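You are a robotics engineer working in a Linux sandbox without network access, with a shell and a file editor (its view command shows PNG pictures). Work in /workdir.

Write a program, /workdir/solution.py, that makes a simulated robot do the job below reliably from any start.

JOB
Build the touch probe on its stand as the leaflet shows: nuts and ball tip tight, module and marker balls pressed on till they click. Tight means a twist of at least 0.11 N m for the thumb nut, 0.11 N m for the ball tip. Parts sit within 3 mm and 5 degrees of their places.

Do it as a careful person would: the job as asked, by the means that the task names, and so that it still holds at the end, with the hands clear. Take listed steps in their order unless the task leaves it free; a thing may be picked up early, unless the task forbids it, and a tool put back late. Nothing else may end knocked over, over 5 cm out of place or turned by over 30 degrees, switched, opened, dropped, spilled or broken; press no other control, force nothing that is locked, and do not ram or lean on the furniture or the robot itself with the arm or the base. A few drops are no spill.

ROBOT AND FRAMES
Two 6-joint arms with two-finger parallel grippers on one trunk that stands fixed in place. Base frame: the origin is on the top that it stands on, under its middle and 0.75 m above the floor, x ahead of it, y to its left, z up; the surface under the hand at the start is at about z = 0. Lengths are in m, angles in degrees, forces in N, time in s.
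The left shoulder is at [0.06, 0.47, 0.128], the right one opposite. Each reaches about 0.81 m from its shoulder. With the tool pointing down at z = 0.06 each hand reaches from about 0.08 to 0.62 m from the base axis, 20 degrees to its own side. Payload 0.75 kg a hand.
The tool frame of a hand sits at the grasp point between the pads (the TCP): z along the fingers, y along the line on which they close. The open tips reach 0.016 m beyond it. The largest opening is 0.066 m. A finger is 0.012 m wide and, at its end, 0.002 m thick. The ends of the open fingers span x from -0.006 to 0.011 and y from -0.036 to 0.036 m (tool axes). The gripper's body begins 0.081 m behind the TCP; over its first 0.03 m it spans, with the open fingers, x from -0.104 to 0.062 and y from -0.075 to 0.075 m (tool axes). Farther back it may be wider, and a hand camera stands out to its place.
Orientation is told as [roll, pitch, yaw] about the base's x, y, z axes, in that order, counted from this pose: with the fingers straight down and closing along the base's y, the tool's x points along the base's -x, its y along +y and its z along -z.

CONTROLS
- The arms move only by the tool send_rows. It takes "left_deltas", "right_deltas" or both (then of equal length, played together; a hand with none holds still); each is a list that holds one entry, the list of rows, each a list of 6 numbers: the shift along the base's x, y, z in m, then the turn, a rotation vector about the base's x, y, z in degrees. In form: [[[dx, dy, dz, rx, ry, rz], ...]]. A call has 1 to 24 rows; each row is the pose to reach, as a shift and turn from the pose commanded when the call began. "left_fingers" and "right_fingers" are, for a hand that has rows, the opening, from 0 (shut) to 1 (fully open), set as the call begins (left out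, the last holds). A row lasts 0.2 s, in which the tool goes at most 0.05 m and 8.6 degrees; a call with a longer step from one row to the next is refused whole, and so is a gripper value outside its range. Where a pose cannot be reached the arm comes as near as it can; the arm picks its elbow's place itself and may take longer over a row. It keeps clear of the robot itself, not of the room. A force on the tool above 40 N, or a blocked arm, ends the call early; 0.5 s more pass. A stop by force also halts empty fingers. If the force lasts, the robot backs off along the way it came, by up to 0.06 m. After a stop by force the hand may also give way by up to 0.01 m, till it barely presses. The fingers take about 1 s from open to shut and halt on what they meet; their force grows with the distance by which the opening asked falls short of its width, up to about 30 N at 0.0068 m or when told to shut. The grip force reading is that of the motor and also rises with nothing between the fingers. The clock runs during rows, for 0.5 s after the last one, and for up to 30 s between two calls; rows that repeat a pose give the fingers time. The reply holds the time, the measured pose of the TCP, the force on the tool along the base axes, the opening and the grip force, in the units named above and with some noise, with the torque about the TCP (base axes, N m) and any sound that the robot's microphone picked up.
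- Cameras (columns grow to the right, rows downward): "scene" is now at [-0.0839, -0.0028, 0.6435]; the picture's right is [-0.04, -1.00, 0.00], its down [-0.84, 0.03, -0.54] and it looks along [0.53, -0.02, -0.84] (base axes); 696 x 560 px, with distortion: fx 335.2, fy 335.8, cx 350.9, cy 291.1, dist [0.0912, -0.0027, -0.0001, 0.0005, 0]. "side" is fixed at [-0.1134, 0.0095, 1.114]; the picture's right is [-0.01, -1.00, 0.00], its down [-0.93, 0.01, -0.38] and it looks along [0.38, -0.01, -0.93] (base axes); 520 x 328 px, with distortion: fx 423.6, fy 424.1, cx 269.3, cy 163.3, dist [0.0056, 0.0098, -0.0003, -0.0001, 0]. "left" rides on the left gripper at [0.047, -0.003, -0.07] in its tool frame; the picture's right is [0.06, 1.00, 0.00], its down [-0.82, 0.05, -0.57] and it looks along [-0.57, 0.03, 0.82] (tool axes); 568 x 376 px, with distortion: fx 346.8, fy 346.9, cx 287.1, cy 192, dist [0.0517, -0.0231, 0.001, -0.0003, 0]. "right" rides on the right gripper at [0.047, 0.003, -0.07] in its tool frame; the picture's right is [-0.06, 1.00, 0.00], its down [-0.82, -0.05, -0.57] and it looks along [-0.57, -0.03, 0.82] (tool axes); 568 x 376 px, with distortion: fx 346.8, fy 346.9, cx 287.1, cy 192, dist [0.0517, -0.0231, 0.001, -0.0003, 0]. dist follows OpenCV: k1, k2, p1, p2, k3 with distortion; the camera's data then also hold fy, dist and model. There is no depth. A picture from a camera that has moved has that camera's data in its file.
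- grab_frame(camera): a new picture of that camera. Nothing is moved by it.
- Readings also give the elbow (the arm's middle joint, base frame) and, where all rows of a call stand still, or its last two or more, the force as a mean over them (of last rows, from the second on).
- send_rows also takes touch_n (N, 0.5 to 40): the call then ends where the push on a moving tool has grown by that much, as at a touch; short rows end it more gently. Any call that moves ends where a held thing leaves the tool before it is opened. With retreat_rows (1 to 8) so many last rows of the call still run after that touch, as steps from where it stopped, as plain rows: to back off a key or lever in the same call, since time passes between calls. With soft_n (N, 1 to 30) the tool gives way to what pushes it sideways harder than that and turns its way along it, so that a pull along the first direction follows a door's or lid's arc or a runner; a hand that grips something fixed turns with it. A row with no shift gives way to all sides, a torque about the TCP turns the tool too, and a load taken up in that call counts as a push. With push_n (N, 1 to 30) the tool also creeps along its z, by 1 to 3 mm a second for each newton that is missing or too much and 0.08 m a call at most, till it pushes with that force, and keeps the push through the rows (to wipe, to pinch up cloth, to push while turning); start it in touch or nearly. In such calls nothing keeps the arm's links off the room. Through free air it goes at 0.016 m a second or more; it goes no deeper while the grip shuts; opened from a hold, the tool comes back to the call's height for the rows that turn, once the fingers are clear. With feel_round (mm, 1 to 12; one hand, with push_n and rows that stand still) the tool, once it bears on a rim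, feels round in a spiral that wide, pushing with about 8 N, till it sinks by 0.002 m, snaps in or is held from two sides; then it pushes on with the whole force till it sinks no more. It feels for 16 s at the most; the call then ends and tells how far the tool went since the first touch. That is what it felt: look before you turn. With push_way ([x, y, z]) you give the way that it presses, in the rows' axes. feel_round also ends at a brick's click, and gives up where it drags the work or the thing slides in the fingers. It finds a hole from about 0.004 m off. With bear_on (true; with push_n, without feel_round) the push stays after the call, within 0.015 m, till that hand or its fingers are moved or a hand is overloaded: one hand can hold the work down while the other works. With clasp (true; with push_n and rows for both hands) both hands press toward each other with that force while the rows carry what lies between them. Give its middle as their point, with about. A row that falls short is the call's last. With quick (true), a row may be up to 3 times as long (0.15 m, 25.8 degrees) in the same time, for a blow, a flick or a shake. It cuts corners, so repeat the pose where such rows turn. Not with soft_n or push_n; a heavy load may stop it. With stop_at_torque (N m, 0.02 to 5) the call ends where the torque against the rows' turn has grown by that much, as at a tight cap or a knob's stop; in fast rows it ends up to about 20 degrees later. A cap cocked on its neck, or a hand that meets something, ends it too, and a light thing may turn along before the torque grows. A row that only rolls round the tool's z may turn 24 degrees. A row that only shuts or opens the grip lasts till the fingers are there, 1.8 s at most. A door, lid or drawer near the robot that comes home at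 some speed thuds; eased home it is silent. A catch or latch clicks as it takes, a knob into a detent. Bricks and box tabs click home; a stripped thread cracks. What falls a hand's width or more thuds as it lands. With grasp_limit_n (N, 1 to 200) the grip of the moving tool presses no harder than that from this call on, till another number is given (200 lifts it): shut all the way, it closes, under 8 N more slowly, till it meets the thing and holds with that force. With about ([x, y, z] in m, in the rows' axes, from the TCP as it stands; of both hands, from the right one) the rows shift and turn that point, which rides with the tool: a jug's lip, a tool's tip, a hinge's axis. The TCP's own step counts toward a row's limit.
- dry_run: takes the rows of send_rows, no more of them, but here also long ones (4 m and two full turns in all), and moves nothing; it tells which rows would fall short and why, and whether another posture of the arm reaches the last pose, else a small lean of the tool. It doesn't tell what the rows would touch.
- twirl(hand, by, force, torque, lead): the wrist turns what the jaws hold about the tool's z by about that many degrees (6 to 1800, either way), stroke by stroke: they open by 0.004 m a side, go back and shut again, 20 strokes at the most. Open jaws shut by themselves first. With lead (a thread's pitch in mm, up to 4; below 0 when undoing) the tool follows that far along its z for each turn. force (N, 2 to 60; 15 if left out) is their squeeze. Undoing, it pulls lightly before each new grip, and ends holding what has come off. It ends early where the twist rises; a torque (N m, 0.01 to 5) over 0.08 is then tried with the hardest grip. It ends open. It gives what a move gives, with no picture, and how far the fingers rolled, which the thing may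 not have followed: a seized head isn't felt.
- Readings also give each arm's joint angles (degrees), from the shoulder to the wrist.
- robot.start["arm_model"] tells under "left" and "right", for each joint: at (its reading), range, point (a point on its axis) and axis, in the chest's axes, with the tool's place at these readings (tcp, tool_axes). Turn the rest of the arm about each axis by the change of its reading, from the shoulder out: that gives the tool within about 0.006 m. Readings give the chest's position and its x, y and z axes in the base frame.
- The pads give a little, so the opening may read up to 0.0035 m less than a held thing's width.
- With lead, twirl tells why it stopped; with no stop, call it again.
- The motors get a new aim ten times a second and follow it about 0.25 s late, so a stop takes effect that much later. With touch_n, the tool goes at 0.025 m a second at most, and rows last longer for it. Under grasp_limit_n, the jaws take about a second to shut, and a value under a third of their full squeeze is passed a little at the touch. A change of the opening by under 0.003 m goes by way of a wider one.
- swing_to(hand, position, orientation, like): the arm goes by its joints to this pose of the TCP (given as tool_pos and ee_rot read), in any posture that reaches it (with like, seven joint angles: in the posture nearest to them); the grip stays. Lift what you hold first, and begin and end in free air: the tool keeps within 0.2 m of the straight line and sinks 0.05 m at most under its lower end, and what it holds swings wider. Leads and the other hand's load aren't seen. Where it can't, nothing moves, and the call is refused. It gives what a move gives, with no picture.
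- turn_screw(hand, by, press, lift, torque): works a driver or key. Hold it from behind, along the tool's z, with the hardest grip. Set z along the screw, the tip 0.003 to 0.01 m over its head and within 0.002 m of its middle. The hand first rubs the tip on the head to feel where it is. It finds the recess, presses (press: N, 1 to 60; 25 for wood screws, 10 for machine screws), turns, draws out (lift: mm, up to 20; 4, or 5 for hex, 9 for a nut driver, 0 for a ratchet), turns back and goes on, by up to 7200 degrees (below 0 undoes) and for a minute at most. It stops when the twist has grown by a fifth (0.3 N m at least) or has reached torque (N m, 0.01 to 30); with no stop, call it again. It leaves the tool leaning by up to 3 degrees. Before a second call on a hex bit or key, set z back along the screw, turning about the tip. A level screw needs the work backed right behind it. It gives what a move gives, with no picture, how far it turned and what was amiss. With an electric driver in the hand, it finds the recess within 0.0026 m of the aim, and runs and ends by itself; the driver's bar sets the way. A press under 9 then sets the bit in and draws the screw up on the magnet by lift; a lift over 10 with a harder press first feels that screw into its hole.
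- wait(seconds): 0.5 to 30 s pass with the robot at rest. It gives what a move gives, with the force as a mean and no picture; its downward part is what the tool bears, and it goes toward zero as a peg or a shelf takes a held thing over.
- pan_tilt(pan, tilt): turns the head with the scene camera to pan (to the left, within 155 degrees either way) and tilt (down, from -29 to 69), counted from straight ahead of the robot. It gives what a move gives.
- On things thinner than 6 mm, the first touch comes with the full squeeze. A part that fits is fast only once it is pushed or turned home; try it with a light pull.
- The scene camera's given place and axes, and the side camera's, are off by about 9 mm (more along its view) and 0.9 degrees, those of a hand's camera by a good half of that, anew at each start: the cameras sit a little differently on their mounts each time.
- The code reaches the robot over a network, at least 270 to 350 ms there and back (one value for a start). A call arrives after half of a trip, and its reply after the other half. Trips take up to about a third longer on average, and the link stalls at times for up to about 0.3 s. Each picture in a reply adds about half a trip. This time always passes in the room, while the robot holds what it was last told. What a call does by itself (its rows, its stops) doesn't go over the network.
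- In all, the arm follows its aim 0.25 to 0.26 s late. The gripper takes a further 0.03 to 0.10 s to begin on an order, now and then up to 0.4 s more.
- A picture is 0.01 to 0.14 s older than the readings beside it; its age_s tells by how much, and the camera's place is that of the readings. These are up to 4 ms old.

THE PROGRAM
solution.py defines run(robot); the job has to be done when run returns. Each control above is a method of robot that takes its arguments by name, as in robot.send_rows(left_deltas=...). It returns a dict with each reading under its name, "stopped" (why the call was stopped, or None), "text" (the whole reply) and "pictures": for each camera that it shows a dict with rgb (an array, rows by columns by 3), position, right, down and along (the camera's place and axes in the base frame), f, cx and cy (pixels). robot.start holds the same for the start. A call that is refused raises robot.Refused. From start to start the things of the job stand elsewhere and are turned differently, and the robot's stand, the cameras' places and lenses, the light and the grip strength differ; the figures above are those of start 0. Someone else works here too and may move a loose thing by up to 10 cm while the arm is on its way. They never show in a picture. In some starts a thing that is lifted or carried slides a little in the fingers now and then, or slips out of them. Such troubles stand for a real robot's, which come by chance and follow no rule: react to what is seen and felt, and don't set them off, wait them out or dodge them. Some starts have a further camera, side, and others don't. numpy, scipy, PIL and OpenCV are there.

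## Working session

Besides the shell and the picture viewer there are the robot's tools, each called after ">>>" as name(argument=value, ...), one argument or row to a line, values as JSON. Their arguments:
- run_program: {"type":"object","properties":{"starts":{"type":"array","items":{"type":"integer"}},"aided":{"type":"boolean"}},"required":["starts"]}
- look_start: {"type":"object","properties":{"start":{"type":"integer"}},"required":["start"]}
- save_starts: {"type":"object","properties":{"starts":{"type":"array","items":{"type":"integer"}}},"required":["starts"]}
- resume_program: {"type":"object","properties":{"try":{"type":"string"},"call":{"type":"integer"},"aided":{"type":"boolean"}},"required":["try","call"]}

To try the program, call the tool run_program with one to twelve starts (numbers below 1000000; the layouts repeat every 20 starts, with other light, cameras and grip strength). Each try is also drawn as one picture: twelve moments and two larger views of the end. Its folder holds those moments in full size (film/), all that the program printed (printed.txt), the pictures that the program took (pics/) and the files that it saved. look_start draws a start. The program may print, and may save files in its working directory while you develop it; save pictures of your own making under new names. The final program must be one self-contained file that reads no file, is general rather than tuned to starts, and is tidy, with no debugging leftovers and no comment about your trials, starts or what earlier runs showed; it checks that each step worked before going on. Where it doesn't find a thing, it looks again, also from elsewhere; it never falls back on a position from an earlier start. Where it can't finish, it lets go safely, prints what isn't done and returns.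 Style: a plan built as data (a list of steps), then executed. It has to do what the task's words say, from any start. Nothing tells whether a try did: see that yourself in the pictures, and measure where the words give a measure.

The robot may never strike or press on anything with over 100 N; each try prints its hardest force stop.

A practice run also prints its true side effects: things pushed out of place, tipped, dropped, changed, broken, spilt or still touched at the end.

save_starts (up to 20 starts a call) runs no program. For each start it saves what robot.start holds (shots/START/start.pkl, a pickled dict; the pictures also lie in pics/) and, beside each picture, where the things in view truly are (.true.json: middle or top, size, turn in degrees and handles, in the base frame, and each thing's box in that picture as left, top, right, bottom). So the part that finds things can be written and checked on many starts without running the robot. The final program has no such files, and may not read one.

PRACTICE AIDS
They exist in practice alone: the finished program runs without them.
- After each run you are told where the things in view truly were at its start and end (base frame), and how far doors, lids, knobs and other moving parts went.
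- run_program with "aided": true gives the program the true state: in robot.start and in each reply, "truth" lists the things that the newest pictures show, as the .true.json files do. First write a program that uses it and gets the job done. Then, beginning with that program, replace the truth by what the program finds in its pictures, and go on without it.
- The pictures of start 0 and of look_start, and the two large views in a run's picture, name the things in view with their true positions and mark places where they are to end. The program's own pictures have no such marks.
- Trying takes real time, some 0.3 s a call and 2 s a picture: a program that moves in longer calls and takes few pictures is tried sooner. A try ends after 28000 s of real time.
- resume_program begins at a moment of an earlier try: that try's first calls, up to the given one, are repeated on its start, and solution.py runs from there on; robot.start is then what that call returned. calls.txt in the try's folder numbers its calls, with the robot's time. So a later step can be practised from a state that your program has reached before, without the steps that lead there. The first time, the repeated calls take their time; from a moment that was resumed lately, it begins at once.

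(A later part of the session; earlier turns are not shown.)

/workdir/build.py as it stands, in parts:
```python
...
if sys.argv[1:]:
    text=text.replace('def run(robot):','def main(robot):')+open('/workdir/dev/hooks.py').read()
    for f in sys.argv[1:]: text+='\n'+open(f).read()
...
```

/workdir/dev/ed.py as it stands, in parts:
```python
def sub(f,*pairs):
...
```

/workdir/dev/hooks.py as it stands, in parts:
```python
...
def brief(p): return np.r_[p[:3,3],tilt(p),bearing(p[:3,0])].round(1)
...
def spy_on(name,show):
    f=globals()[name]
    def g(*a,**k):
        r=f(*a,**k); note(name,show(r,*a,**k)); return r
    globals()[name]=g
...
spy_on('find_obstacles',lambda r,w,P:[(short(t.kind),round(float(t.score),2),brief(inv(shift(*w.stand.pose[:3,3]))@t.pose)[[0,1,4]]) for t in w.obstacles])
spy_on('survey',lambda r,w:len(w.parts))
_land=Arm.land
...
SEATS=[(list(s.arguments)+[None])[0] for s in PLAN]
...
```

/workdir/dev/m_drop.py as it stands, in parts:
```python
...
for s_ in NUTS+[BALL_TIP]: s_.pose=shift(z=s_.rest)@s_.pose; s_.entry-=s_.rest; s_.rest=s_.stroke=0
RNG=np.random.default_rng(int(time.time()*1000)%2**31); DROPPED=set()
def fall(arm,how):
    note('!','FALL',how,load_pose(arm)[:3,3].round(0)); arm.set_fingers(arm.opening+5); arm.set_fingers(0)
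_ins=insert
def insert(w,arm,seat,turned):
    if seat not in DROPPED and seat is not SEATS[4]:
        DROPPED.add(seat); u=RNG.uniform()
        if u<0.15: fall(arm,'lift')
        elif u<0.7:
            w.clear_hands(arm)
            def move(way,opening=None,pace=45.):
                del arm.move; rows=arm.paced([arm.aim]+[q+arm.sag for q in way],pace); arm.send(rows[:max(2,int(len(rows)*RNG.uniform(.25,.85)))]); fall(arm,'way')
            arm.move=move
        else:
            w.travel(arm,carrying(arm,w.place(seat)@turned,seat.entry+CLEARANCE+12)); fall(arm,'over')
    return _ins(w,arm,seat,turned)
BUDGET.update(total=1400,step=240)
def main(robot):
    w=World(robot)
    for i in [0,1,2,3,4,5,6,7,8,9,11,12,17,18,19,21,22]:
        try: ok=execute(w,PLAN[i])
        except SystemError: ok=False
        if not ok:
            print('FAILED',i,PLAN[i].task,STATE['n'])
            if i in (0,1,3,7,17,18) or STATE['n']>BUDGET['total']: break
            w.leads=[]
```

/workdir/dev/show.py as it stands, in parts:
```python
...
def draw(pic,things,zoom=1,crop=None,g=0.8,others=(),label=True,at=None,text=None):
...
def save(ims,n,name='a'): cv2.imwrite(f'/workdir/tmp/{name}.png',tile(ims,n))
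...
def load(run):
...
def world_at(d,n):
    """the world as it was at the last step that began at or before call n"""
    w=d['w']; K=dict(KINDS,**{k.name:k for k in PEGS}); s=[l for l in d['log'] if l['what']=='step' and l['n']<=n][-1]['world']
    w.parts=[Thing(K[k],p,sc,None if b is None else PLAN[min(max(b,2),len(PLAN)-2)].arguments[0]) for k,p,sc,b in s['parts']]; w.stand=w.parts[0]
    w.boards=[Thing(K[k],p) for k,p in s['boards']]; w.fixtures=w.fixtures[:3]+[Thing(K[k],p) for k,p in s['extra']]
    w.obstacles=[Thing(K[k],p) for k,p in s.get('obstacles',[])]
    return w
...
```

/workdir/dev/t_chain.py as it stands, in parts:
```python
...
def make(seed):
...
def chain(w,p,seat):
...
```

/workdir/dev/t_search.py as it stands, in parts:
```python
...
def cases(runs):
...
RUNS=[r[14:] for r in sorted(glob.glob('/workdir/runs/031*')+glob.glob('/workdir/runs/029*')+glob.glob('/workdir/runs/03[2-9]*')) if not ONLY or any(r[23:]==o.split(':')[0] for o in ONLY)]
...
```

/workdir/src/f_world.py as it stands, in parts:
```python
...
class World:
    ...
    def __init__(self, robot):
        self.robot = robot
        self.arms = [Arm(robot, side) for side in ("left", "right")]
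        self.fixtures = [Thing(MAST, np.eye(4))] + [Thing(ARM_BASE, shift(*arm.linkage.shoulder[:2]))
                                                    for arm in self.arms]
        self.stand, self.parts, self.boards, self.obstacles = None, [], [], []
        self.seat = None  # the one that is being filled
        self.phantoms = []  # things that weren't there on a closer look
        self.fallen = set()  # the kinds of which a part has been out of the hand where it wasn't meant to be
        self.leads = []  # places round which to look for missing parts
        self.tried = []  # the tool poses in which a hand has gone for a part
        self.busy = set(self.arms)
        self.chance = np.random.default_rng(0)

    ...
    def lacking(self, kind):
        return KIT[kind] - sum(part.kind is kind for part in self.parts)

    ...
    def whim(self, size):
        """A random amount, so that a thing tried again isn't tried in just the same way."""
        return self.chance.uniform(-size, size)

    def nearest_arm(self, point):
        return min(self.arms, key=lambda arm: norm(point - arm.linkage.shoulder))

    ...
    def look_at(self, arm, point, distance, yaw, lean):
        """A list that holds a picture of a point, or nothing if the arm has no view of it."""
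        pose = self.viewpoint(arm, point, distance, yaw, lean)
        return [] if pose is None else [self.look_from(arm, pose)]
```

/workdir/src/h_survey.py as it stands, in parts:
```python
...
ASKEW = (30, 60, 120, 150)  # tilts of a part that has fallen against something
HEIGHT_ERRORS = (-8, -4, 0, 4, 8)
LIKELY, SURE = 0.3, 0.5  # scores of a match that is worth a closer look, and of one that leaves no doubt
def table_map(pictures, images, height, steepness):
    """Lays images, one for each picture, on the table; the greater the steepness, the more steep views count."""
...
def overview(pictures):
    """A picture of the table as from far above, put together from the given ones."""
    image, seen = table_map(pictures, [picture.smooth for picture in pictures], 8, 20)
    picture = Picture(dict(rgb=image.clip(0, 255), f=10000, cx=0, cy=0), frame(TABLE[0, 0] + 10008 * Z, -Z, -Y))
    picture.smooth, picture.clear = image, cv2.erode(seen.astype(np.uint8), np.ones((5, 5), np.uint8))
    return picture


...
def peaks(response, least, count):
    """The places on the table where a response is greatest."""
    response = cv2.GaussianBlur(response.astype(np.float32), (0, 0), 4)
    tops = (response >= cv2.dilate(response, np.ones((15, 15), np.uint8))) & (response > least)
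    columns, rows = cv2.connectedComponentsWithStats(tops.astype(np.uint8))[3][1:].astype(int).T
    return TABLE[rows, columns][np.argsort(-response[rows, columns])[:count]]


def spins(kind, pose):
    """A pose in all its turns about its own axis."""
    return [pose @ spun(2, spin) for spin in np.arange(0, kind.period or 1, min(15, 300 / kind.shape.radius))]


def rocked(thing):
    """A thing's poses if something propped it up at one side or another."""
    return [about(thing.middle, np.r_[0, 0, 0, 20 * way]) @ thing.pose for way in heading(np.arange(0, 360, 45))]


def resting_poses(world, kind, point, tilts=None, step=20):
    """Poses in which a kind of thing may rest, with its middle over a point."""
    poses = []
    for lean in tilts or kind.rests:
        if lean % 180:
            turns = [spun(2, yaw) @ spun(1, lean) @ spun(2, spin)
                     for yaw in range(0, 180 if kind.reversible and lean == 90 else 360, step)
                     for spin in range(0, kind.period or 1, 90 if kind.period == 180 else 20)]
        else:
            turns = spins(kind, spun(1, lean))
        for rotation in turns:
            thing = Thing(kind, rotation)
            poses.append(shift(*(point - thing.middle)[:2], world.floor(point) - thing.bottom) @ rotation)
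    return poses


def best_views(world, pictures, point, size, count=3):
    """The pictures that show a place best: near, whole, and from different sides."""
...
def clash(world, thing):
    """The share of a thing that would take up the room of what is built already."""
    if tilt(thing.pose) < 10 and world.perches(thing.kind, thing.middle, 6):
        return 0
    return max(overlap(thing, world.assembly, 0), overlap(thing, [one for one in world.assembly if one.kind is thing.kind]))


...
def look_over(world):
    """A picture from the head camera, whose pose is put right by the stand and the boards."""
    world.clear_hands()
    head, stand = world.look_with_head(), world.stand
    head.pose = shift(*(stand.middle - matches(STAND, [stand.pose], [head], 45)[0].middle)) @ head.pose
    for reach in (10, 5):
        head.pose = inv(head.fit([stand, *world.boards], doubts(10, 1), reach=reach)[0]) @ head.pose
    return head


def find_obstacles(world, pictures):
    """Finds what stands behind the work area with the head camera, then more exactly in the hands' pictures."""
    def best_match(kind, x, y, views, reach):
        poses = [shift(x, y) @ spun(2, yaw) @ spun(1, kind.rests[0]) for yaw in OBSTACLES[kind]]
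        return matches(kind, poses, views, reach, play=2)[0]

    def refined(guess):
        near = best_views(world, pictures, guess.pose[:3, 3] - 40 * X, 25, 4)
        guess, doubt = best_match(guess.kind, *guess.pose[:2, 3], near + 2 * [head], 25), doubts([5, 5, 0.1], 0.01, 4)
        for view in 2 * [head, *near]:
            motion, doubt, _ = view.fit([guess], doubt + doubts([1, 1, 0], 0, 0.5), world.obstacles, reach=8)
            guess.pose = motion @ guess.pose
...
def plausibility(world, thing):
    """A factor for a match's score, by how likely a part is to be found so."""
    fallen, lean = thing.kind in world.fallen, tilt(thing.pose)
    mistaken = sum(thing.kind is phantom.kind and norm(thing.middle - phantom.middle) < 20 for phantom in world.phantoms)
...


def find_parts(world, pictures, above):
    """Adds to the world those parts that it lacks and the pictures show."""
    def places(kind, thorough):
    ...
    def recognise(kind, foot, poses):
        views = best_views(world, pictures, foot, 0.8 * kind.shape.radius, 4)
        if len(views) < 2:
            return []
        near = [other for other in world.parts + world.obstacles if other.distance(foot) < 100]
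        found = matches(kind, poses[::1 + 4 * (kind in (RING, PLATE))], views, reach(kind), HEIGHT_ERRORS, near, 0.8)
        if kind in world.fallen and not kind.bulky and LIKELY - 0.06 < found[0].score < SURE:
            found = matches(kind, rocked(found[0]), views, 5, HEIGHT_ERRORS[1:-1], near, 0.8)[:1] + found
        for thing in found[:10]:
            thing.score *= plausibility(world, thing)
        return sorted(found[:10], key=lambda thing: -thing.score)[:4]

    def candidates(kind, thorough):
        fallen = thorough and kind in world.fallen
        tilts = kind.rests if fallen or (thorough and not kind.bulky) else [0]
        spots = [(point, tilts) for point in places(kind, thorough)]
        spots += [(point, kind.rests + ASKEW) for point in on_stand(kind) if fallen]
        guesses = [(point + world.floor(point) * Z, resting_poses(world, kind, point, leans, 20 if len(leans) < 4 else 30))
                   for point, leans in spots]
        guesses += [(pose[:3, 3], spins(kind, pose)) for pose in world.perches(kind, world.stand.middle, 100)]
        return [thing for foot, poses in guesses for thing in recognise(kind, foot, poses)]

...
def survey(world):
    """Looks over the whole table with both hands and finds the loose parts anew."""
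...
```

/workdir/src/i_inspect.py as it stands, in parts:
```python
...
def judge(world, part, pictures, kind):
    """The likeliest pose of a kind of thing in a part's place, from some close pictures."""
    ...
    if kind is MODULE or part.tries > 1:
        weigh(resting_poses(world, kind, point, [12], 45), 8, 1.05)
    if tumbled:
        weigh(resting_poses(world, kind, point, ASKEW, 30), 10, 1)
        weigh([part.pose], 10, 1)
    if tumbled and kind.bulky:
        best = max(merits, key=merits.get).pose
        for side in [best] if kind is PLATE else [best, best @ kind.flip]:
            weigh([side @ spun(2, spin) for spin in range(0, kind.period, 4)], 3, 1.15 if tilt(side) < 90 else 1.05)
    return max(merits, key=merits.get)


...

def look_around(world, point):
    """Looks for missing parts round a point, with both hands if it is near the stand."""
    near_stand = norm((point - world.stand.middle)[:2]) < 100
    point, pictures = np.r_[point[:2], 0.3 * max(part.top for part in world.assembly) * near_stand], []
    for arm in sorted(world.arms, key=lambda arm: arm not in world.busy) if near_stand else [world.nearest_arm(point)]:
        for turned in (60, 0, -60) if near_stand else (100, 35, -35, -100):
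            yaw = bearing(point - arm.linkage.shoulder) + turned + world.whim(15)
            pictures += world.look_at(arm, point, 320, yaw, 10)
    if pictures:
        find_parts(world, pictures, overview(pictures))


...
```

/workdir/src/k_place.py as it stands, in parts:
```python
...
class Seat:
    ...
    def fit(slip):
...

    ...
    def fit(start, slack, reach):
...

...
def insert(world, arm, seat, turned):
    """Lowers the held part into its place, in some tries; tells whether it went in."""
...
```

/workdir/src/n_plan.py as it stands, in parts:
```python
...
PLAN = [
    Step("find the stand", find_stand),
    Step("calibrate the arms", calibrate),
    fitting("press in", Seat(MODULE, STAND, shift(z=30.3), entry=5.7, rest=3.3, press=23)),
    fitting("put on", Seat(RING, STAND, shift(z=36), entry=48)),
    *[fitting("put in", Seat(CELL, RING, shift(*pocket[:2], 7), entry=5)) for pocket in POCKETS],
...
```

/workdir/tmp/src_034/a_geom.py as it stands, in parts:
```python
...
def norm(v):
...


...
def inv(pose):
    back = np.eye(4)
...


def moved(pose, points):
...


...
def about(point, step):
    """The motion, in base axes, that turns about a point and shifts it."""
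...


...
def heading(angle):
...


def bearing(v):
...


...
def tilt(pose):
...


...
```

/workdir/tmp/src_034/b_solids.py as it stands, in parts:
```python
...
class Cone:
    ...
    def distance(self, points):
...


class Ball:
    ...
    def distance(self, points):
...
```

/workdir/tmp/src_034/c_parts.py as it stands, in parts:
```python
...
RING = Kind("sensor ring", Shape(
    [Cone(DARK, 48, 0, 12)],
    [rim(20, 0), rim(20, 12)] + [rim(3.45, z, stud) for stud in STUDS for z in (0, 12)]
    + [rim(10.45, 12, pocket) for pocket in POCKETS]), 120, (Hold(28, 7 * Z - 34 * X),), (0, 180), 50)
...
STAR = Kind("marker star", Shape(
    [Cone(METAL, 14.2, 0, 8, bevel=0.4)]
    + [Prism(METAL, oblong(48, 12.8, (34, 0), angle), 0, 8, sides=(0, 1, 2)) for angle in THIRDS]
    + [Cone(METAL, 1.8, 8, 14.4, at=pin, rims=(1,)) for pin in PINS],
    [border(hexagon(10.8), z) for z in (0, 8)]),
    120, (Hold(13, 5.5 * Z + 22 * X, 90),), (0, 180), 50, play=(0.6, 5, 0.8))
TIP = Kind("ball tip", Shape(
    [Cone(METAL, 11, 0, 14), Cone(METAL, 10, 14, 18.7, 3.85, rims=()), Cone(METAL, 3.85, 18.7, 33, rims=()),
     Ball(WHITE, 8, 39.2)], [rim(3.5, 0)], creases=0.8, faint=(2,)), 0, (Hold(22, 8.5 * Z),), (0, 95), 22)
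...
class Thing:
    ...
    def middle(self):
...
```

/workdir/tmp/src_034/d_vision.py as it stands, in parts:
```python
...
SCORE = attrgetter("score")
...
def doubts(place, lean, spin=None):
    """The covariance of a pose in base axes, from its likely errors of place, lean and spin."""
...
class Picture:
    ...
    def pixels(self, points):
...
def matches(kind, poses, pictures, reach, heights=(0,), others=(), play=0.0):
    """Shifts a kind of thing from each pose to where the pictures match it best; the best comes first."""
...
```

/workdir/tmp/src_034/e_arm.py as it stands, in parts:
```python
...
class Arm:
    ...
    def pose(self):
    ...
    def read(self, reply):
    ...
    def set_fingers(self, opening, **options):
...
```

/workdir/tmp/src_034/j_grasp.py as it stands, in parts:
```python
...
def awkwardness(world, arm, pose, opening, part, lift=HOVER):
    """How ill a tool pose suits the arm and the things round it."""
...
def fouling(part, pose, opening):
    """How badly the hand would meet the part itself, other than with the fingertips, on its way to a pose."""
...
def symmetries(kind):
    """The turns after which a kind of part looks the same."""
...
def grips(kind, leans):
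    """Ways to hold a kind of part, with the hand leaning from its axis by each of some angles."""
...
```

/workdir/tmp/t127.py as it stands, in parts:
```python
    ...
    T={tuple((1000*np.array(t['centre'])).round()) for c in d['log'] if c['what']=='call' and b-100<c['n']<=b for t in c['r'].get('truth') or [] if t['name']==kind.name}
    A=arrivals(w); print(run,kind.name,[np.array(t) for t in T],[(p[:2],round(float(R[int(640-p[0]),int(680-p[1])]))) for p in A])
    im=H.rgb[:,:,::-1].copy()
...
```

```bash
cd /workdir && python - <<'EOF'
import sys; sys.path.insert(0,'dev')
from ed import sub
sub('src/h_survey.py',('def rocked(thing):','def resting_poses'),'''def rocked(thing, angle):
    """A thing's poses if it were turned by an angle one way or another."""
    ways = [*heading(np.arange(0, 360, 45)), Z, -Z, 0 * Z]
    return [about(thing.middle, np.r_[0, 0, 0, angle * way]) @ thing.pose for way in ways]


''','''        if kind in world.fallen and not kind.bulky and LIKELY - 0.06 < found[0].score < SURE:
            found = matches(kind, rocked(found[0]), views, 5, HEIGHT_ERRORS[1:-1], near, 0.8)[:1] + found
''','''        for angle in ((12, 8, 5) if kind.bulky else (20,)) * (kind in world.fallen):
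            if LIKELY - 0.06 < found[0].score < SURE + 0.1 * kind.bulky:
                found = matches(kind, rocked(found[0], angle), views, 5, HEIGHT_ERRORS[1:-1], near, 0.8)[:1] + found
''','''        spots = [(point, tilts) for point in places(kind, thorough)]
''','''        spots = [(point, ANY_TILT if fallen and kind.bulky and rank < 12 else tilts)
                 for rank, point in enumerate(places(kind, thorough))]
''','''HEIGHT_ERRORS =''','''ANY_TILT = range(0, 181, 30)
HEIGHT_ERRORS =''')
EOF
sed -i 's/        ok=any(/        if os.environ.get("PEAKS"): print([p[:2] for p in peaks(table_map(P,[oddness(p) for p in P],13,2)[0],0.15,300) if (p - w.stand.middle)[0] < TABLE_DEPTH and min(t.distance(p+10*Z) for t in old+w.fixtures[:3])>3][:20])\n        ok=any(/' dev/t_search.py
(PEAKS=1 python dev/t_search.py 0/1 183:739 183:756 183:774 183:809 > tmp/o1.txt 2>&1 &); PEAKS=1 python dev/t_search.py 0/1 194:294 194:316 ; sleep 100; cat tmp/o1.txt
```

```text
[array([567.,  44.]), array([554., 486.]), array([385.,  23.]), array([537., 213.]), array([222., 521.]), array([553., 377.]), array([289., 357.]), array([602., 112.]), array([591., 513.]), array([581., 505.]), array([534., 164.]), array([303., 332.]), array([533., 177.]), array([474., 412.]), array([544., 354.]), array([619., 210.]), array([256., 409.]), array([625., 151.]), array([602., 393.]), array([640., 193.])]
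BAD 194:294  ring [423. 224.  52.] 60 | got [(array([356.,  63.,  45.]), 41, 0.68)] 15s
[array([640., 274.]), array([294., 346.]), array([555., 371.]), array([228., 386.]), array([565., 398.]), array([609., 417.]), array([133., 361.]), array([158., 409.]), array([ 550., -228.]), array([640., 225.]), array([538., 225.]), array([ 352., -221.]), array([536., 185.]), array([ 251., -234.]), array([ 434., -234.]), array([495., 317.]), array([ 452., -235.]), array([473., 407.]), array([ 299., -234.]), array([431., 520.])]
BAD 194:316  ring [423. 224.  52.] 60 | got [(array([374., -39.,  38.]), 64, 0.43)] 55s
```

```bash
cd /workdir && sleep 30; cat tmp/o1.txt; cat > tmp/t128.py <<'EOF'
import sys; sys.argv=['x','0/1','194:294']; sys.path.insert(0,'/workdir/dev')
from t_search import *
for name,w,kind,P,(at,tl) in cases(RUNS):
    old=list(w.parts); A=overview(P); find_parts(w,P,A); new=[p for p in w.parts if p not in old]
    ims=[draw(p,new) for p in P]+[cv2.resize(A.rgb[:,:868,::-1],(568,376))]
    save(ims,3)
EOF
python tmp/t128.py
```

```text
(no output)
```

View /workdir/tmp/a.png

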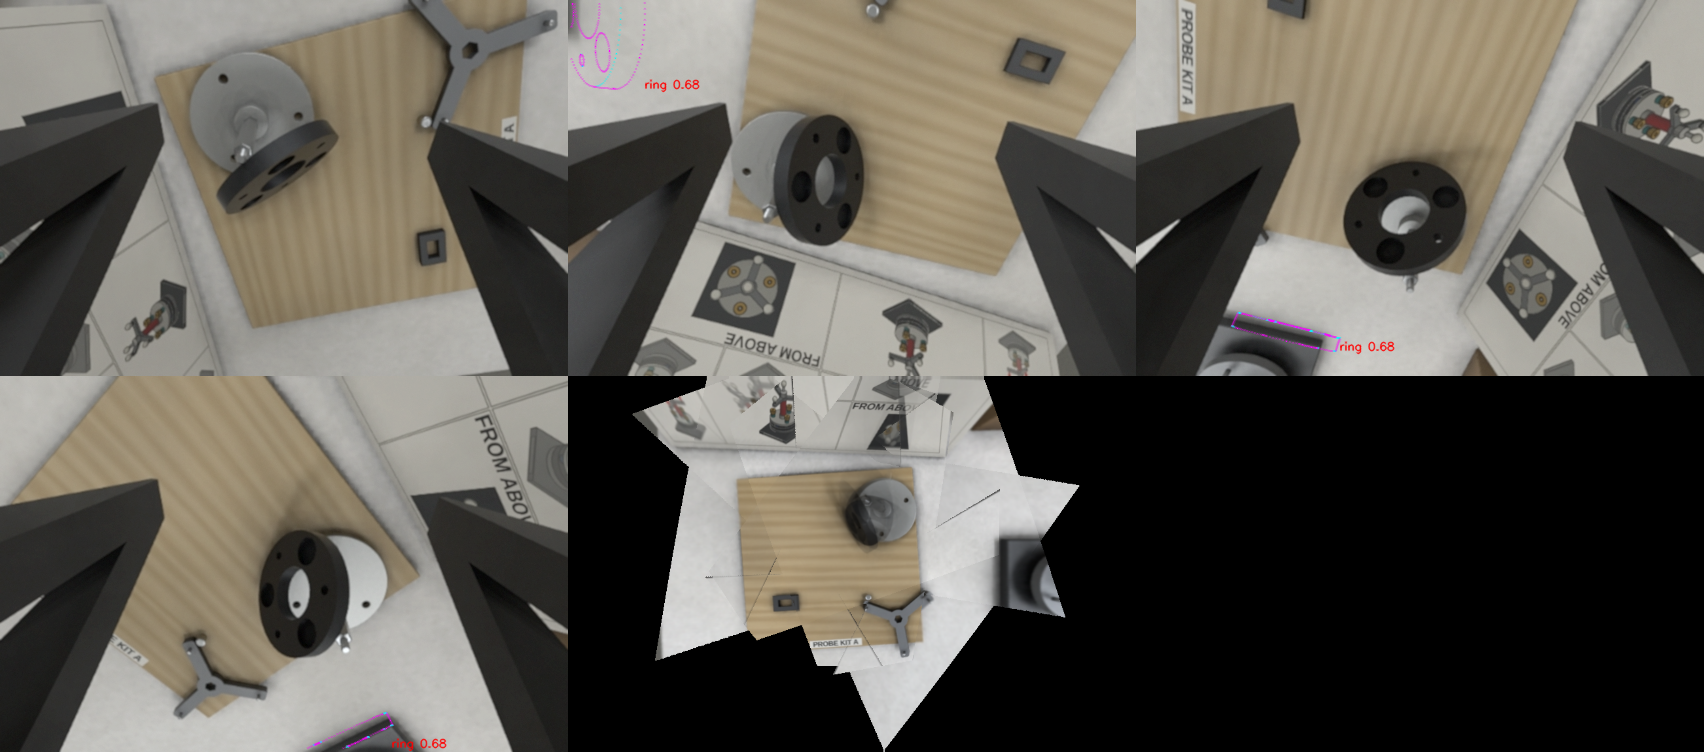

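```bash
cd /workdir && pkill -f t_search; cp tmp/src_034/h_survey.py src/ && python - <<'EOF'
import sys; sys.path.insert(0,'dev')
from ed import sub
sub('src/h_survey.py',('def rocked(thing):','def resting_poses'),'''def rocked(thing, angle):
    """A thing's pose, and its poses if it were turned by an angle one way or another."""
    ways = [0 * Z, Z, -Z, *heading(np.arange(0, 360, 45))]
    return [about(thing.middle, np.r_[0, 0, 0, angle * way]) @ thing.pose for way in ways]


''','rocked(found[0]), views','rocked(found[0], 20), views',
'''        head.pose = inv(head.fit([stand, *world.boards], doubts(10, 1), reach=reach)[0]) @ head.pose
    return head
''','''        head.pose = inv(head.fit([stand, *world.boards], doubts(10, 1), reach=reach)[0]) @ head.pose
    world.first_sight = world.first_sight or head
    return head


def arrival(world):
    """A list with the place, if any, where the head camera shows something large and new that is no known part."""
    head = look_over(world)
    unknown = np.ones_like(head.clear)
    for part in world.parts:
        for solid in part.kind.shape.solids:
            cv2.fillConvexPoly(unknown, cv2.convexHull(head.pixels(moved(part.pose, solid.corners)).astype(int)), 0)
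    darker = ((world.first_sight.smooth - head.smooth).max(2) > 45) * cv2.erode(unknown, np.ones((9, 9)))
    return peaks(cv2.GaussianBlur(table_map([head], [darker], 25, 0)[0], (0, 0), 22), 0.17, 1)
''')
sub('src/f_world.py','''        self.tried = []  #''','''        self.first_sight = None  # the head camera's picture of the table before any part was moved
        self.tried = []  #''')
sub('src/i_inspect.py',('def look_around(world, point):',None),'''def views_round(world, point):
    """Pictures of a place from several sides, from both hands if it is near the stand."""
    near_stand = norm((point - world.stand.middle)[:2]) < 100
    point, pictures = np.r_[point[:2], 0.3 * max(part.top for part in world.assembly) * near_stand], []
    for arm in sorted(world.arms, key=lambda arm: arm not in world.busy) if near_stand else [world.nearest_arm(point)]:
        for turned in (60, 0, -60) if near_stand else (100, 35, -35, -100):
            yaw = bearing(point - arm.linkage.shoulder) + turned + world.whim(15)
            pictures += world.look_at(arm, point, 320, yaw, 10)
    return pictures


def find_tumbled(world, kind, point, pictures):
    """Adds to the world a large part that the pictures show near a point, at whatever tilt."""
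    poses = resting_poses(world, kind, point, range(0, 181, 15))[::1 if kind is STAR else 5]
    guesses = matches(kind, poses, pictures, 35, HEIGHT_ERRORS, world.parts, 2)[:8]
    for angle in (10, 7, 5, 3):
        guesses = [matches(kind, rocked(guess, angle) + spins(kind, guess.pose), pictures, 6, HEIGHT_ERRORS[1:-1],
                           world.parts, 2)[0] for guess in guesses]
    best = max(guesses, key=SCORE)
    if best.score * plausibility(world, best) > SURE - 0.05 and not clash(world, best):
        world.parts.append(best)


def search(world, kind):
    """Looks for a missing part where something has turned up or where it was last seen, or else all over the table."""
    for point in arrival(world) if kind.bulky and world.first_sight else []:
        find_tumbled(world, kind, point, views_round(world, point))
    if world.lacking(kind) and world.leads:
        pictures = views_round(world, world.leads.pop())
        find_parts(world, pictures, overview(pictures))
    elif world.lacking(kind):
        survey(world)
        world.leads = [world.stand.middle] * bool(world.lacking(kind))
''')
EOF
sed -i 's/arrivals(w)/arrival(w)/; s/round(float(R\[int(640-p\[0\]),int(680-p\[1\])\]))/round(float(R[int(640-p[0]),int(680-p[1])]),2)/; s/for p in A\])$/for p in A],R.max())/; s/(R\*10)/(R*500)/; s/\[np.array(t) for t in T\]/list(T)[:1]/' tmp/t127.py; python tmp/t127.py
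cat > tmp/t129.py <<'EOF'
import sys; k,m=map(int,sys.argv[1].split('/')); sys.argv=['x','0/1']; sys.path.insert(0,'/workdir/dev')
from t_search import *
import i_inspect
_p=i_inspect.plausibility
def pl(w,b):
    global B; B=b; return _p(w,b)
i_inspect.plausibility=pl
rng=np.random.default_rng(0); done=[]
for name,w,kind,P,(at,tl) in cases(RUNS[::-1][k::m]):
    if not kind.bulky: continue
    V=best_views(w,P,at*[1,1,0],40,6)
    if len(V)<3 or any(norm(at-a)<5 for a in done): continue
    done.append(at)
    t=time.time(); n=len(w.parts); pt=at*[1,1,0]+20*heading(rng.uniform(0,360)); find_tumbled(w,kind,pt,V)
    print(name,kind.name,at.round(),tl,len(V),'|',B.middle.round(),round(tilt(B.pose)),round(float(B.score),2),len(w.parts)>n,f'{time.time()-t:.0f}s',flush=True)
EOF
(timeout 400 python tmp/t129.py 0/2 > tmp/o1.txt 2>&1 &); timeout 400 python tmp/t129.py 1/2; cat tmp/o1.txt
```

```text
033_start161 tool plate [(np.float64(332.0), np.float64(167.0), np.float64(54.0))] [] 0.0
033_start175 ball tip [(np.float64(519.0), np.float64(-410.0), np.float64(14.0))] [(array([325.,  37.]), 0.18)] 0.18279417
034_start186 marker ball [(np.float64(439.0), np.float64(-13.0), np.float64(12.0))] [(array([ 357., -137.]), 0.23)] 0.22991897
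034_start194 sensor ring [(np.float64(423.0), np.float64(224.0), np.float64(52.0))] [(array([445., 236.]), 0.75)] 0.7477368
034_start194 sensor ring [(np.float64(423.0), np.float64(224.0), np.float64(52.0))] [(array([446., 236.]), 0.75)] 0.7518488
194:294 sensor ring [423. 224.  52.] 60 4 | [417. 226.  53.] 60 0.82 True 21s
189:247 sensor ring [476. 148.  10.] 5 4 | [476. 148.  10.] 175 0.81 True 16s
189:441 tool plate [359. 104.  46.] 0 4 | [360. 103.  42.] 0 0.55 True 21s
183:202 sensor ring [438. 176.  11.] 6 4 | [432. 181.  10.] 174 0.76 True 19s
165:171 sensor ring [358. 136.  15.] 12 6 | [363. 134.  14.] 168 0.74 True 35s
156:1014 marker star [398. 236.  15.] 0 4 | [414. 234.   7.] 180 0.7 True 57s
136:227 sensor ring [384. 116.  25.] 25 5 | [389. 118.  24.] 155 0.73 True 24s
136:478 tool plate [373. 291.  62.] 11 4 | [378. 292.  58.] 12 0.63 True 24s
136:1018 marker star [379. 156.  13.] 12 4 | [388. 145.   7.] 167 0.68 True 45s
124:218 sensor ring [453. 169.  19.] 6 4 | [458. 167.  18.] 175 0.79 True 17s
105:200 sensor ring [413.  27.   6.] 180 4 | [419.  26.   6.] 177 0.81 True 17s
105:220 sensor ring [422.  94.   6.] 180 4 | [428.  94.  10.] 180 0.82 True 18s
198:548 tool plate [154. -44.  55.] 12 4 | [160. -45.  54.] 12 0.63 True 23s
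192:295 sensor ring [372.  27.  24.] 24 6 | [377.  24.  22.] 157 0.7 True 24s
192:491 tool plate [393.  58.  54.] 10 4 | [396.  54.  49.] 10 0.58 True 24s
192:896 marker star [302.  78.  12.] 9 4 | [316.  67.   7.] 170 0.68 True 60s
186:198 sensor ring [442. 291.  18.] 5 4 | [438. 290.  18.] 175 0.8 True 22s
186:774 marker star [212. 139.  11.] 7 4 | [220. 140.   7.] 171 0.67 True 48s
137:400 tool plate [312. 193.  59.] 7 4 | [317. 191.  59.] 7 0.6 True 22s
127:203 sensor ring [332.  33.  26.] 26 6 | [330.  32.  24.] 155 0.67 True 28s
115:194 sensor ring [397. 368.  14.] 0 3 | [396. 373.  10.] 180 0.84 True 14s
```

```bash
cd /workdir && sed -i 's/plausibility(world, best) > SURE - 0.05 and/plausibility(world, best) > SURE and/' src/i_inspect.py && cat > tmp/t130.py <<'EOF'
import sys; A=sys.argv[1:]; sys.argv=['x','0/1']+[a.rsplit(':',1)[0] for a in A]; sys.path.insert(0,'/workdir/dev')
from t_search import *
import i_inspect
_p=i_inspect.plausibility
def pl(w,b):
    global B; B=b; return _p(w,b)
i_inspect.plausibility=pl
for name,w,kind,P,(at,tl) in cases(RUNS):
    pt=np.r_[[float(x) for x in [a for a in A if a.startswith(name)][0].rsplit(':',1)[1].split(',')],0]
    t=time.time(); n=len(w.parts); find_tumbled(w,kind,pt,P)
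    print(name,kind.name,at.round(),tl,len(P),'|',B.middle.round(),round(tilt(B.pose)),round(float(B.score),2),len(w.parts)>n,f'{time.time()-t:.0f}s',flush=True)
    pickle.dump(B.pose,open(f"tmp/pose_{name.replace(':','_')}.pkl",'wb'))
EOF
(timeout 400 python tmp/t130.py 183:774:190,-80 183:809:290,30 > tmp/o1.txt 2>&1 &); timeout 400 python tmp/t130.py 194:294:445,236 194:316:325,37 127:203:325,-130; sleep 60; cat tmp/o1.txt; cat dev/t_chain.py
```

```text
127:203 sensor ring [332.  33.  26.] 26 6 | [362. -95.  53.] 55 0.23 False 28s
194:294 sensor ring [423. 224.  52.] 60 4 | [419. 226.  49.] 60 0.82 True 19s
194:316 sensor ring [423. 224.  52.] 60 6 | [324.   4.  40.] 70 0.35 False 28s
183:774 marker star [180. -82.  29.] 90 4 | [187. -75.  30.] 91 0.56 True 43s
183:809 marker star [180. -82.  29.] 90 6 | [263. -26.  23.] 85 0.43 False 70s
"""plans the recovery of parts fallen at random: python dev/t_chain.py SEED COUNT"""
import sys; sys.path.insert(0,'/workdir/dev')
from show import *
SE=[s.arguments[0] for s in PLAN if s.action is build_in]
f='/workdir/tmp/worlds.pkl'
if not os.path.exists(f):
    D=[]
    for run in sorted(glob.glob('/workdir/runs/033*')):
        d=pickle.load(open(run+'/data.pkl','rb')); d['log']=[l for l in d['log'] if l['what']=='step' and len(l['world']['parts'])>1][:1]; D.append(d)
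    pickle.dump(D,open(f,'wb'))
D=pickle.load(open(f,'rb')); PICS=pickle.load(open('/workdir/shots/0/start.pkl','rb'))['pictures']
def make(seed):
    rng=np.random.default_rng(seed); d=D[rng.integers(len(D))]
    r=FakeRobot(); r.start=dict(d['start'],pictures=PICS); d['w']=World(r); w=world_at(d,1e9); i=rng.integers(len(SE))
    for seat in SE[:i+1]:
        c=[p for p in w.loose if p.kind is seat.kind]
        if not c: c=[Thing(seat.kind,shift(300,-300))]; w.parts+=c
        p=c[0]
        if seat is not SE[i]: p.pose,p.seat=w.place(seat),seat
    w.seat=seat; start=p.middle*[1,1,0]
    for _ in range(500):
        u=rng.choice([0,rng.uniform(),1],p=[.15,.45,.4]); at=start+(w.stand.middle*[1,1,0]-start)*u+rng.normal(0,60,3)*[1,1,0]
        poses=resting_poses(w,p.kind,at,[rng.choice([r for r in p.kind.rests if r!=45]+[p.kind.rests[1]])]); p.pose=poses[rng.integers(len(poses))]
        pts=moved(p.pose,np.r_[p.kind.shape.corners,p.kind.shape.patches[:,:3]])
        if min(o.distance(pts).min() for o in w.parts+w.boards+w.fixtures+w.obstacles if o is not p)>-1.2 and at[0]>90: return w,p,seat
def chain(w,p,seat):
    out=[]
    for tries in range(1,7):
        g=plan_grasp(w,w.arms,p,grips(p.kind,range(-20,21,10)),[(0,w.place(seat,seat.lowest))],seat.entry-seat.lowest+CLEARANCE+8)
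        if g.cost<=min(13+2*tries,24): return out+[f'direct {g.cost:.0f}']
        h=handy_grasp(w,p)
        if not h: return out+[f'direct {g.cost:.0f}' if g.cost<=24 else f'NONE {g.cost:.0f}']
        out.append(f"{h.cost:.0f}/l{180-tilt(h.grip):.0f}/w{h.width:.0f}/t{tilt(h.goal):.0f}")
        p.pose=h.goal if tilt(h.goal)>60 else resting_poses(w,p.kind,h.goal[:3,3]*[1,1,0],[0])[0]
    return out+['LOOP']
if __name__=='__main__':
    for seed in (range(int(sys.argv[1]),int(sys.argv[1])+int(sys.argv[2])) if len(sys.argv)==3 else map(int,sys.argv[1].split(','))):
        w,p,seat=make(seed); head=f"{seed} {p.kind.name} at {p.middle.round()} rel {(p.middle-w.stand.middle)[:2].round()} t{tilt(p.pose):.0f}"; t=time.time()
        print(head,'|',*chain(w,p,seat),f'{time.time()-t:.0f}s',flush=True)
```

```bash
cd /workdir && cat > tmp/t131.py <<'EOF'
import sys; sys.argv=['x']; sys.path.insert(0,'/workdir/dev')
from t_chain import *
for run,n,n0,kind,i in (('034_start183',774,764,STAR,18),('034_start194',294,280,RING,3)):
    d=load(run); w=world_at(d,n-1); w.seat=seat=PLAN[i].arguments[0]; w.fallen={kind}
    part=Thing(kind,pickle.load(open(f'tmp/pose_{run[-3:]}_{n}.pkl','rb'))); w.parts=[p for p in w.parts if p.kind is not kind]+[part]
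    if kind is STAR:
        P=pictures(d,756,764)[-2:]; r=judge(w,part,P,kind); print(r.middle,tilt(r.pose),r.score); save([draw(p,[r]) for p in P],2)
    print(kind.name,chain(w,part,seat))
for seed in (10,16,20):
    w,p,seat=make(seed); print(seed,p.kind.name,p.middle,p.pose[:3,2],len(w.assembly),[(o.kind.name,round(float(o.distance(p.middle)))) for o in w.obstacles+w.parts+w.boards if o.distance(p.middle)<90])
    for leans in (range(-60,61,10),(-110,-90,-70,70,90,110),(-140,-130,-120,120,130,140)):
        c=[(round(float(awkwardness(w,arm,p.pose@inv(g.grip@t),g.width+7,p)),1),round(float(fouling(p,p.pose@inv(g.grip@t),g.width+7)),1),round(180-tilt(g.grip)),round(180-tilt(p.pose@inv(g.grip@t)))) for arm in w.arms for g in grips(p.kind,leans) for t in symmetries(p.kind)]
        print(sorted(c,key=lambda x:x[0]+x[1])[:4])
EOF
python tmp/t131.py
```

```text
[183.53 -68.4   32.91] 89.96681360360655 0.6800803244113922
marker star ['11/l40/w13/t12', 'direct 5']
sensor ring ['direct 13']
10 marker ball [350.93 -62.38  71.5 ] [-0.5  -0.86  0.12] 18 [('stand', 22), ('marker star', 59), ('sensor ring', 24), ('tool plate', 8), ('probe stem', 12), ('spring bush', 17), ('spring bush', 49), ('thumb nut', 16), ('thumb nut', 48), ('thumb nut', 28), ('spring bush', 30), ('load cell', 38), ('load cell', 45), ('marker ball', 86), ('amplifier module', 19), ('marker ball', -5), ('load cell', 17), ('ball tip', 68)]
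[(229.5, 0.0, 40, 50), (266.5, 0.0, 40, 50), (323.2, 0.0, 50, 36), (386.1, 0.0, 50, 36)]
[(561.6, 0.0, 90, 45), (867.7, 0.0, 70, 32), (871.8, 0.0, 90, 31), (872.0, 0.0, 70, 32)]
[(1979.3, 0.0, 130, 49), (1994.5, 0.0, 140, 58), (2203.7, 0.0, 140, 58), (3173.7, 0.0, 130, 47)]
16 thumb nut [505.86 206.07  10.14] [ 0.5  -0.87  0.  ] 11 [('leaflet', 21), ('carton', 55), ('thumb nut', -3), ('board', 57)]
[(1673.3, 0.0, 60, 41), (inf, 3.6, 60, 90), (inf, 22.9, 60, 103), (inf, 445.8, 60, 116)]
[(831.5, 0.0, 110, 20), (831.5, 0.0, 90, 0), (831.7, 0.0, 110, 20), (832.0, 0.0, 90, 15)]
[(831.9, 0.0, 120, 30), (831.9, 0.0, 120, 30), (832.2, 0.0, 130, 40), (832.4, 0.0, 130, 40)]
20 tool plate [388.6  -57.79  38.34] [-0.15  0.88 -0.45] 6 [('stand', 8), ('marker star', 89), ('sensor ring', 8), ('amplifier module', 46), ('load cell', 41), ('load cell', 80), ('load cell', 37), ('tool plate', -5)]
[(103.8, 0.0, 60, 58), (859.0, 0.0, 60, 58), (870.1, 0.0, 60, 58), (870.9, 0.0, 60, 58)]
[(150.8, 0.0, 70, 48), (163.8, 0.0, 70, 48), (330.1, 0.0, 90, 29), (332.9, 0.0, 90, 29)]
[(200.6, 30.9, 120, 9), (215.0, 30.9, 120, 9), (215.0, 30.9, 120, 9), (243.8, 76.4, 120, 9)]
```

View /workdir/tmp/a.png

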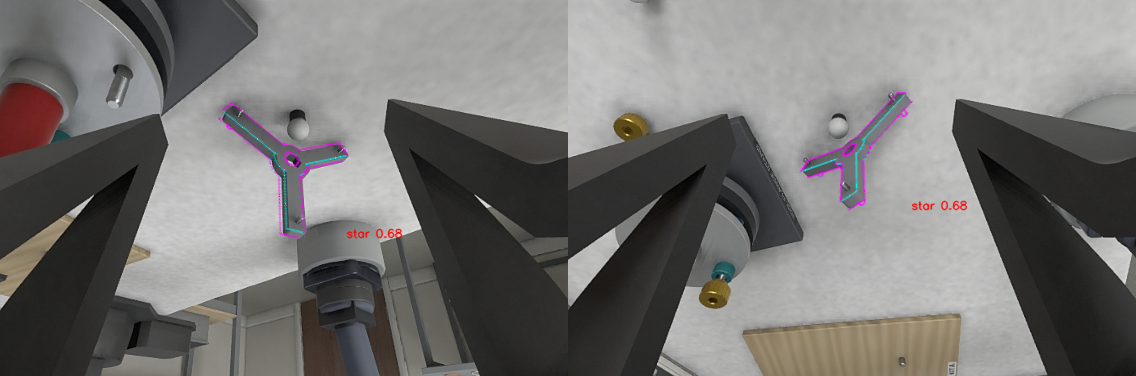

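```bash
cd /workdir && python - <<'EOF'
import sys; sys.path.insert(0,'dev')
from ed import sub
sub('src/i_inspect.py','''3, 1.15 if tilt(side) < 90 else 1.05)''','''3, 1.1 + 0.05 * side[2, 2])''')
EOF
python tmp/t131.py | head -3; python - <<'EOF'
import glob,re
for f in sorted(glob.glob('/workdir/runs/02[6-9]*/notes.txt')+glob.glob('/workdir/runs/03*/notes.txt')):
    for blk in open(f).read().split('==== step')[1:]:
        j=re.search(r'(\d+) judge (\w+) \[([^\]]*)\] tilt (\d+) score ([\d.]+).*',blk)
        if j and 'pick_up' not in blk and blk[j.end():].count('plan_grasp')>1 and 'Mishap' not in blk and float(j[5])>0.42:
            print(f[14:26],j[0][:150],re.findall(r'cost (\S+)',blk[j.end():]))
EOF
```

```text
[183.53 -68.4   32.91] 89.96681360360655 0.6800803244113922
marker star ['11/l40/w13/t12', 'direct 5']
sensor ring ['direct 13']
026_start67/ 197 judge cell [ 346.66 -593.3    -2.06] tilt 0 score 0.43 views 2 true (array([ 222., -445.,    7.]), 0, 7.0) ['inf', 'inf', 'inf', 'inf']
026_start67/ 223 judge cell [ 347.08 -593.72   -2.18] tilt 0 score 0.43 views 2 true (array([ 255., -364.,   15.]), 0, -85.0) ['inf', 'inf', 'inf', 'inf']
026_start67/ 227 judge cell [ 347.25 -593.89   -2.04] tilt 0 score 0.43 views 2 true (array([ 255., -364.,   15.]), 0, -85.0) ['inf', 'inf', 'inf', 'inf']
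026_start67/ 231 judge cell [ 347.51 -592.96   -0.24] tilt 175 score 0.48 views 2 true (array([ 255., -364.,   15.]), 0, -85.0) ['inf', 'inf', 'inf', 'inf']
026_start67/ 235 judge cell [ 347.82 -594.06   -2.12] tilt 0 score 0.45 views 2 true (array([ 255., -364.,   15.]), 0, -85.0) ['inf', 'inf', 'inf', 'inf']
026_start67/ 246 judge cell [ 346.62 -592.05    2.01] tilt 175 score 0.49 views 2 true (array([ 255., -364.,   15.]), 0, -85.0) ['inf', 'inf', 'inf', 'inf']
026_start67/ 261 judge cell [ 347.17 -592.      0.97] tilt 175 score 0.48 views 2 true (array([ 255., -364.,   15.]), 0, -85.0) ['inf', 'inf', 'inf', 'inf']
026_start79/ 366 judge plate [558.21  13.65  29.12] tilt 116 score 0.57 views 2 true (array([564.,  12.,  24.]), 118, 107.0) ['inf', 'inf', 'inf', 'inf']
027_start81/ 248 judge star [151.02  70.41   6.48] tilt 179 score 0.70 views 2 true (array([164.,  84.,   7.]), 0, 140.0) ['inf', 'inf']
027_start81/ 275 judge star [150.98  68.82   6.32] tilt 179 score 0.70 views 2 true (array([165.,  82.,   7.]), 0, 141.0) ['inf', 'inf']
027_start81/ 303 judge star [151.27  68.35   6.33] tilt 178 score 0.71 views 2 true (array([164.,  82.,   7.]), 0, 140.0) ['inf', 'inf']
027_start88/ 572 judge ball [ 236.82 -396.27    4.74] tilt 78 score 0.59 views 2 true (array([354.,  93., 130.]), 0, 163.0) ['inf', 'inf', '121.0']
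027_start88/ 576 judge ball [ 237.04 -396.4     4.94] tilt 78 score 0.55 views 2 true (array([354.,  93., 130.]), 0, 163.0) ['inf', 'inf', '120.9']
027_start88/ 723 judge ball [ 236.76 -396.16    4.85] tilt 77 score 0.56 views 2 true (array([354.,  94., 130.]), 0, 164.0) ['inf', 'inf', 'inf']
027_start88/ 1011 judge ball [ 236.74 -396.21    5.35] tilt 76 score 0.54 views 2 true (array([352.,  94., 130.]), 0, 166.0) ['inf', 'inf', '128.6']
027_start88/ 1015 judge ball [ 236.86 -396.51    4.69] tilt 78 score 0.57 views 2 true (array([352.,  94., 130.]), 0, 166.0) ['inf', 'inf', '128.5']
027_start88/ 1043 judge ball [ 236.96 -396.39    4.64] tilt 78 score 0.55 views 2 true (array([352.,  95., 130.]), 0, 166.0) ['inf', 'inf', '128.1']
027_start88/ 1055 judge ball [ 236.68 -397.09    5.08] tilt 76 score 0.55 views 2 true (array([352.,  95., 130.]), 0, 166.0) ['inf', 'inf', 'inf']
027_start88/ 1059 judge ball [ 236.6  -396.41    5.58] tilt 75 score 0.60 views 2 true (array([352.,  95., 130.]), 0, 166.0) ['inf', 'inf', '135.5']
027_start88/ 1063 judge ball [ 236.44 -396.45    6.45] tilt 73 score 0.52 views 2 true (array([352.,  95., 130.]), 0, 166.0) ['inf', 'inf', '115.3']
027_start88/ 1067 judge ball [ 237.32 -396.5     4.16] tilt 78 score 0.59 views 2 true (array([352.,  95., 130.]), 0, 166.0) ['inf', 'inf', 'inf']
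027_start88/ 1071 judge ball [ 237.27 -396.33    4.37] tilt 78 score 0.56 views 2 true (array([352.,  95., 130.]), 0, 166.0) ['inf', 'inf', 'inf']
027_start88/ 1075 judge ball [ 236.68 -395.96    5.46] tilt 78 score 0.53 views 2 true (array([352.,  95., 130.]), 0, 166.0) ['inf', 'inf', '90.1']
029_start105 171 judge ring [334.5   48.09  39.89] tilt 152 score 0.74 views 2 true (array([329.,  49.,  39.]), 28, 34.0) ['inf', '218.9', '43.0', '509.9', '54.9']
029_start105 175 judge ring [334.39  48.12  40.2 ] tilt 152 score 0.72 views 2 true (array([329.,  49.,  39.]), 28, 34.0) ['inf', '223.6', '42.9', '469.1', '54.9']
029_start108 1142 judge ball [ 236.72 -396.76    3.82] tilt 82 score 0.58 views 2 true (array([357.,  88., 150.]), 0, 161.0) ['inf', 'inf', 'inf', 'inf', '80.2']
029_start108 1146 judge ball [ 234.98 -397.15    7.19] tilt 84 score 0.58 views 2 true (array([357.,  88., 150.]), 0, 161.0) ['inf', 'inf', 'inf', 'inf', '51.7']
029_start108 1150 judge ball [ 236.86 -397.2     4.36] tilt 81 score 0.59 views 2 true (array([357.,  88., 150.]), 0, 161.0) ['inf', 'inf', 'inf', 'inf', '77.4']
029_start108 1154 judge ball [ 236.97 -396.76    3.53] tilt 81 score 0.61 views 2 true (array([357.,  88., 150.]), 0, 161.0) ['inf', 'inf', 'inf', 'inf', '77.1']
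029_start108 1158 judge ball [ 236.9  -397.54    4.74] tilt 79 score 0.58 views 2 true (array([357.,  88., 150.]), 0, 161.0) ['inf', 'inf', 'inf', 'inf', '81.9']
029_start108 1162 judge ball [ 236.62 -397.44    5.41] tilt 78 score 0.59 views 2 true (array([357.,  88., 150.]), 0, 161.0) ['inf', 'inf', 'inf', 'inf', '85.8']
029_start108 1175 judge ball [ 234.62 -397.1     7.32] tilt 84 score 0.54 views 2 true (array([357.,  88., 150.]), 0, 161.0) ['inf', 'inf', 'inf', 'inf', '48.8']
029_start108 1179 judge ball [ 236.54 -397.37    4.52] tilt 81 score 0.58 views 2 true (array([357.,  88., 150.]), 0, 161.0) ['inf', 'inf', 'inf', 'inf', '77.1']
029_start108 1183 judge ball [ 235.83 -397.56    6.24] tilt 80 score 0.59 views 2 true (array([357.,  88., 150.]), 0, 161.0) ['inf', 'inf', 'inf', 'inf', '75.4']
029_start108 1187 judge ball [ 236.59 -397.01    4.63] tilt 78 score 0.59 views 2 true (array([357.,  88., 150.]), 0, 161.0) ['inf', 'inf', 'inf', 'inf', '84.6']
029_start108 1191 judge ball [ 234.6  -397.52    7.93] tilt 82 score 0.57 views 2 true (array([357.,  88., 150.]), 0, 161.0) ['inf', 'inf', 'inf', 'inf', '58.6']
029_start108 1195 judge ball [ 236.79 -396.87    4.41] tilt 79 score 0.56 views 2 true (array([357.,  88., 150.]), 0, 161.0) ['inf', 'inf', 'inf', 'inf', '78.8']
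031_start130 257 judge ring [334.38 -47.02  31.01] tilt 179 score 0.44 views 2 true (array([327., -49.,  90.]), 0, -90.0) ['inf', '458.5']
031_start130 263 judge ring [334.52 -46.84  30.52] tilt 179 score 0.45 views 2 true (array([327., -49.,  90.]), 0, -90.0) ['inf', '500.2']
031_start130 270 judge ring [334.71 -47.28  30.97] tilt 179 score 0.43 views 2 true (array([327., -49.,  90.]), 0, -90.0) ['inf', '385.3']
031_start130 339 judge ring [334.72 -47.16  30.76] tilt 179 score 0.43 views 2 true (array([327., -49.,  90.]), 0, -90.0) ['inf', '545.2']
031_start136 1203 judge tip [303.82  15.75  25.51] tilt 112 score 0.48 views 2 true (array([345.,  50., 168.]), 8, -144.0) ['inf', '4384.2', '495.1', 'inf', '498.6']
```

```bash
cd /workdir && python - <<'EOF'
import sys; sys.path.insert(0,'dev')
from ed import sub
sub('src/i_inspect.py','def views_round(world, point):','def look_around(world, point):',
('def find_tumbled(','    poses = resting_poses(world, kind, point, range(0, 181'),'''def find_tumbled(world, kind, point):
    """Looks for a large part that lies near a point at whatever tilt, and adds it to the world."""
    pictures = look_around(world, point)
    if len(pictures) < 3:
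        return
''',('def search(',None),'''def search(world, kind):
    """Looks for a missing part where something has turned up or where it was last seen, or else all over the table."""
    for point in arrival(world) if kind.bulky and world.first_sight else []:
        find_tumbled(world, kind, point)
    pictures = look_around(world, world.leads.pop()) if world.lacking(kind) and world.leads else []
    if pictures:
        find_parts(world, pictures, overview(pictures))
    elif world.lacking(kind):
        survey(world)
        world.leads = [world.stand.middle] * bool(world.lacking(kind))
''')
sub('dev/hooks.py',"spy_on('survey',","spy_on('arrival',lambda r,w:r)\nspy_on('find_tumbled',lambda r,w,k,p:(w.lacking(k),brief(w.parts[-1].pose),w.parts[-1].score))\nspy_on('survey',")
s=open('dev/m_drop.py').read()
s=s.replace("DROPPED=set()","DROPPED=[]").replace("if seat not in DROPPED and seat is not SEATS[4]:\n        DROPPED.add(seat)","if DROPPED.count(seat)<2 and (seat.kind.bulky or seat.kind is TIP):\n        DROPPED.append(seat)").replace("[0,1,2,3,4,5,6,7,8,9,11,12,17,18,19,21,22]","[0,1,2,3,4,5,6,7,17,18,19]").replace("total=1400,step=240","total=900,step=230").replace("arm.set_fingers(arm.opening+5); arm.set_fingers(0)","arm.set_fingers(arm.opening+5); arm.set_fingers(0)")
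open('dev/m_bulky.py','w').write(s)
EOF
python build.py && python dev/check.py; awk 'length>120{print FILENAME": "FNR": "length}' src/*.py; python build.py dev/m_bulky.py; rm -rf tmp/src_035; cp -r src tmp/src_035
```

```text
2175 lines
undefined set()
src/c_parts.py: 84: 121
src/d_vision.py: 89: 125
src/e_arm.py: 74: 123
src/f_world.py: 75: 121
src/g_calibrate.py: 8: 121
src/h_survey.py: 107: 124
src/h_survey.py: 175: 121
src/h_survey.py: 218: 123
src/i_inspect.py: 13: 121
src/j_grasp.py: 60: 122
src/j_grasp.py: 66: 122
src/k_place.py: 59: 123
src/k_place.py: 129: 124
2320 lines
```

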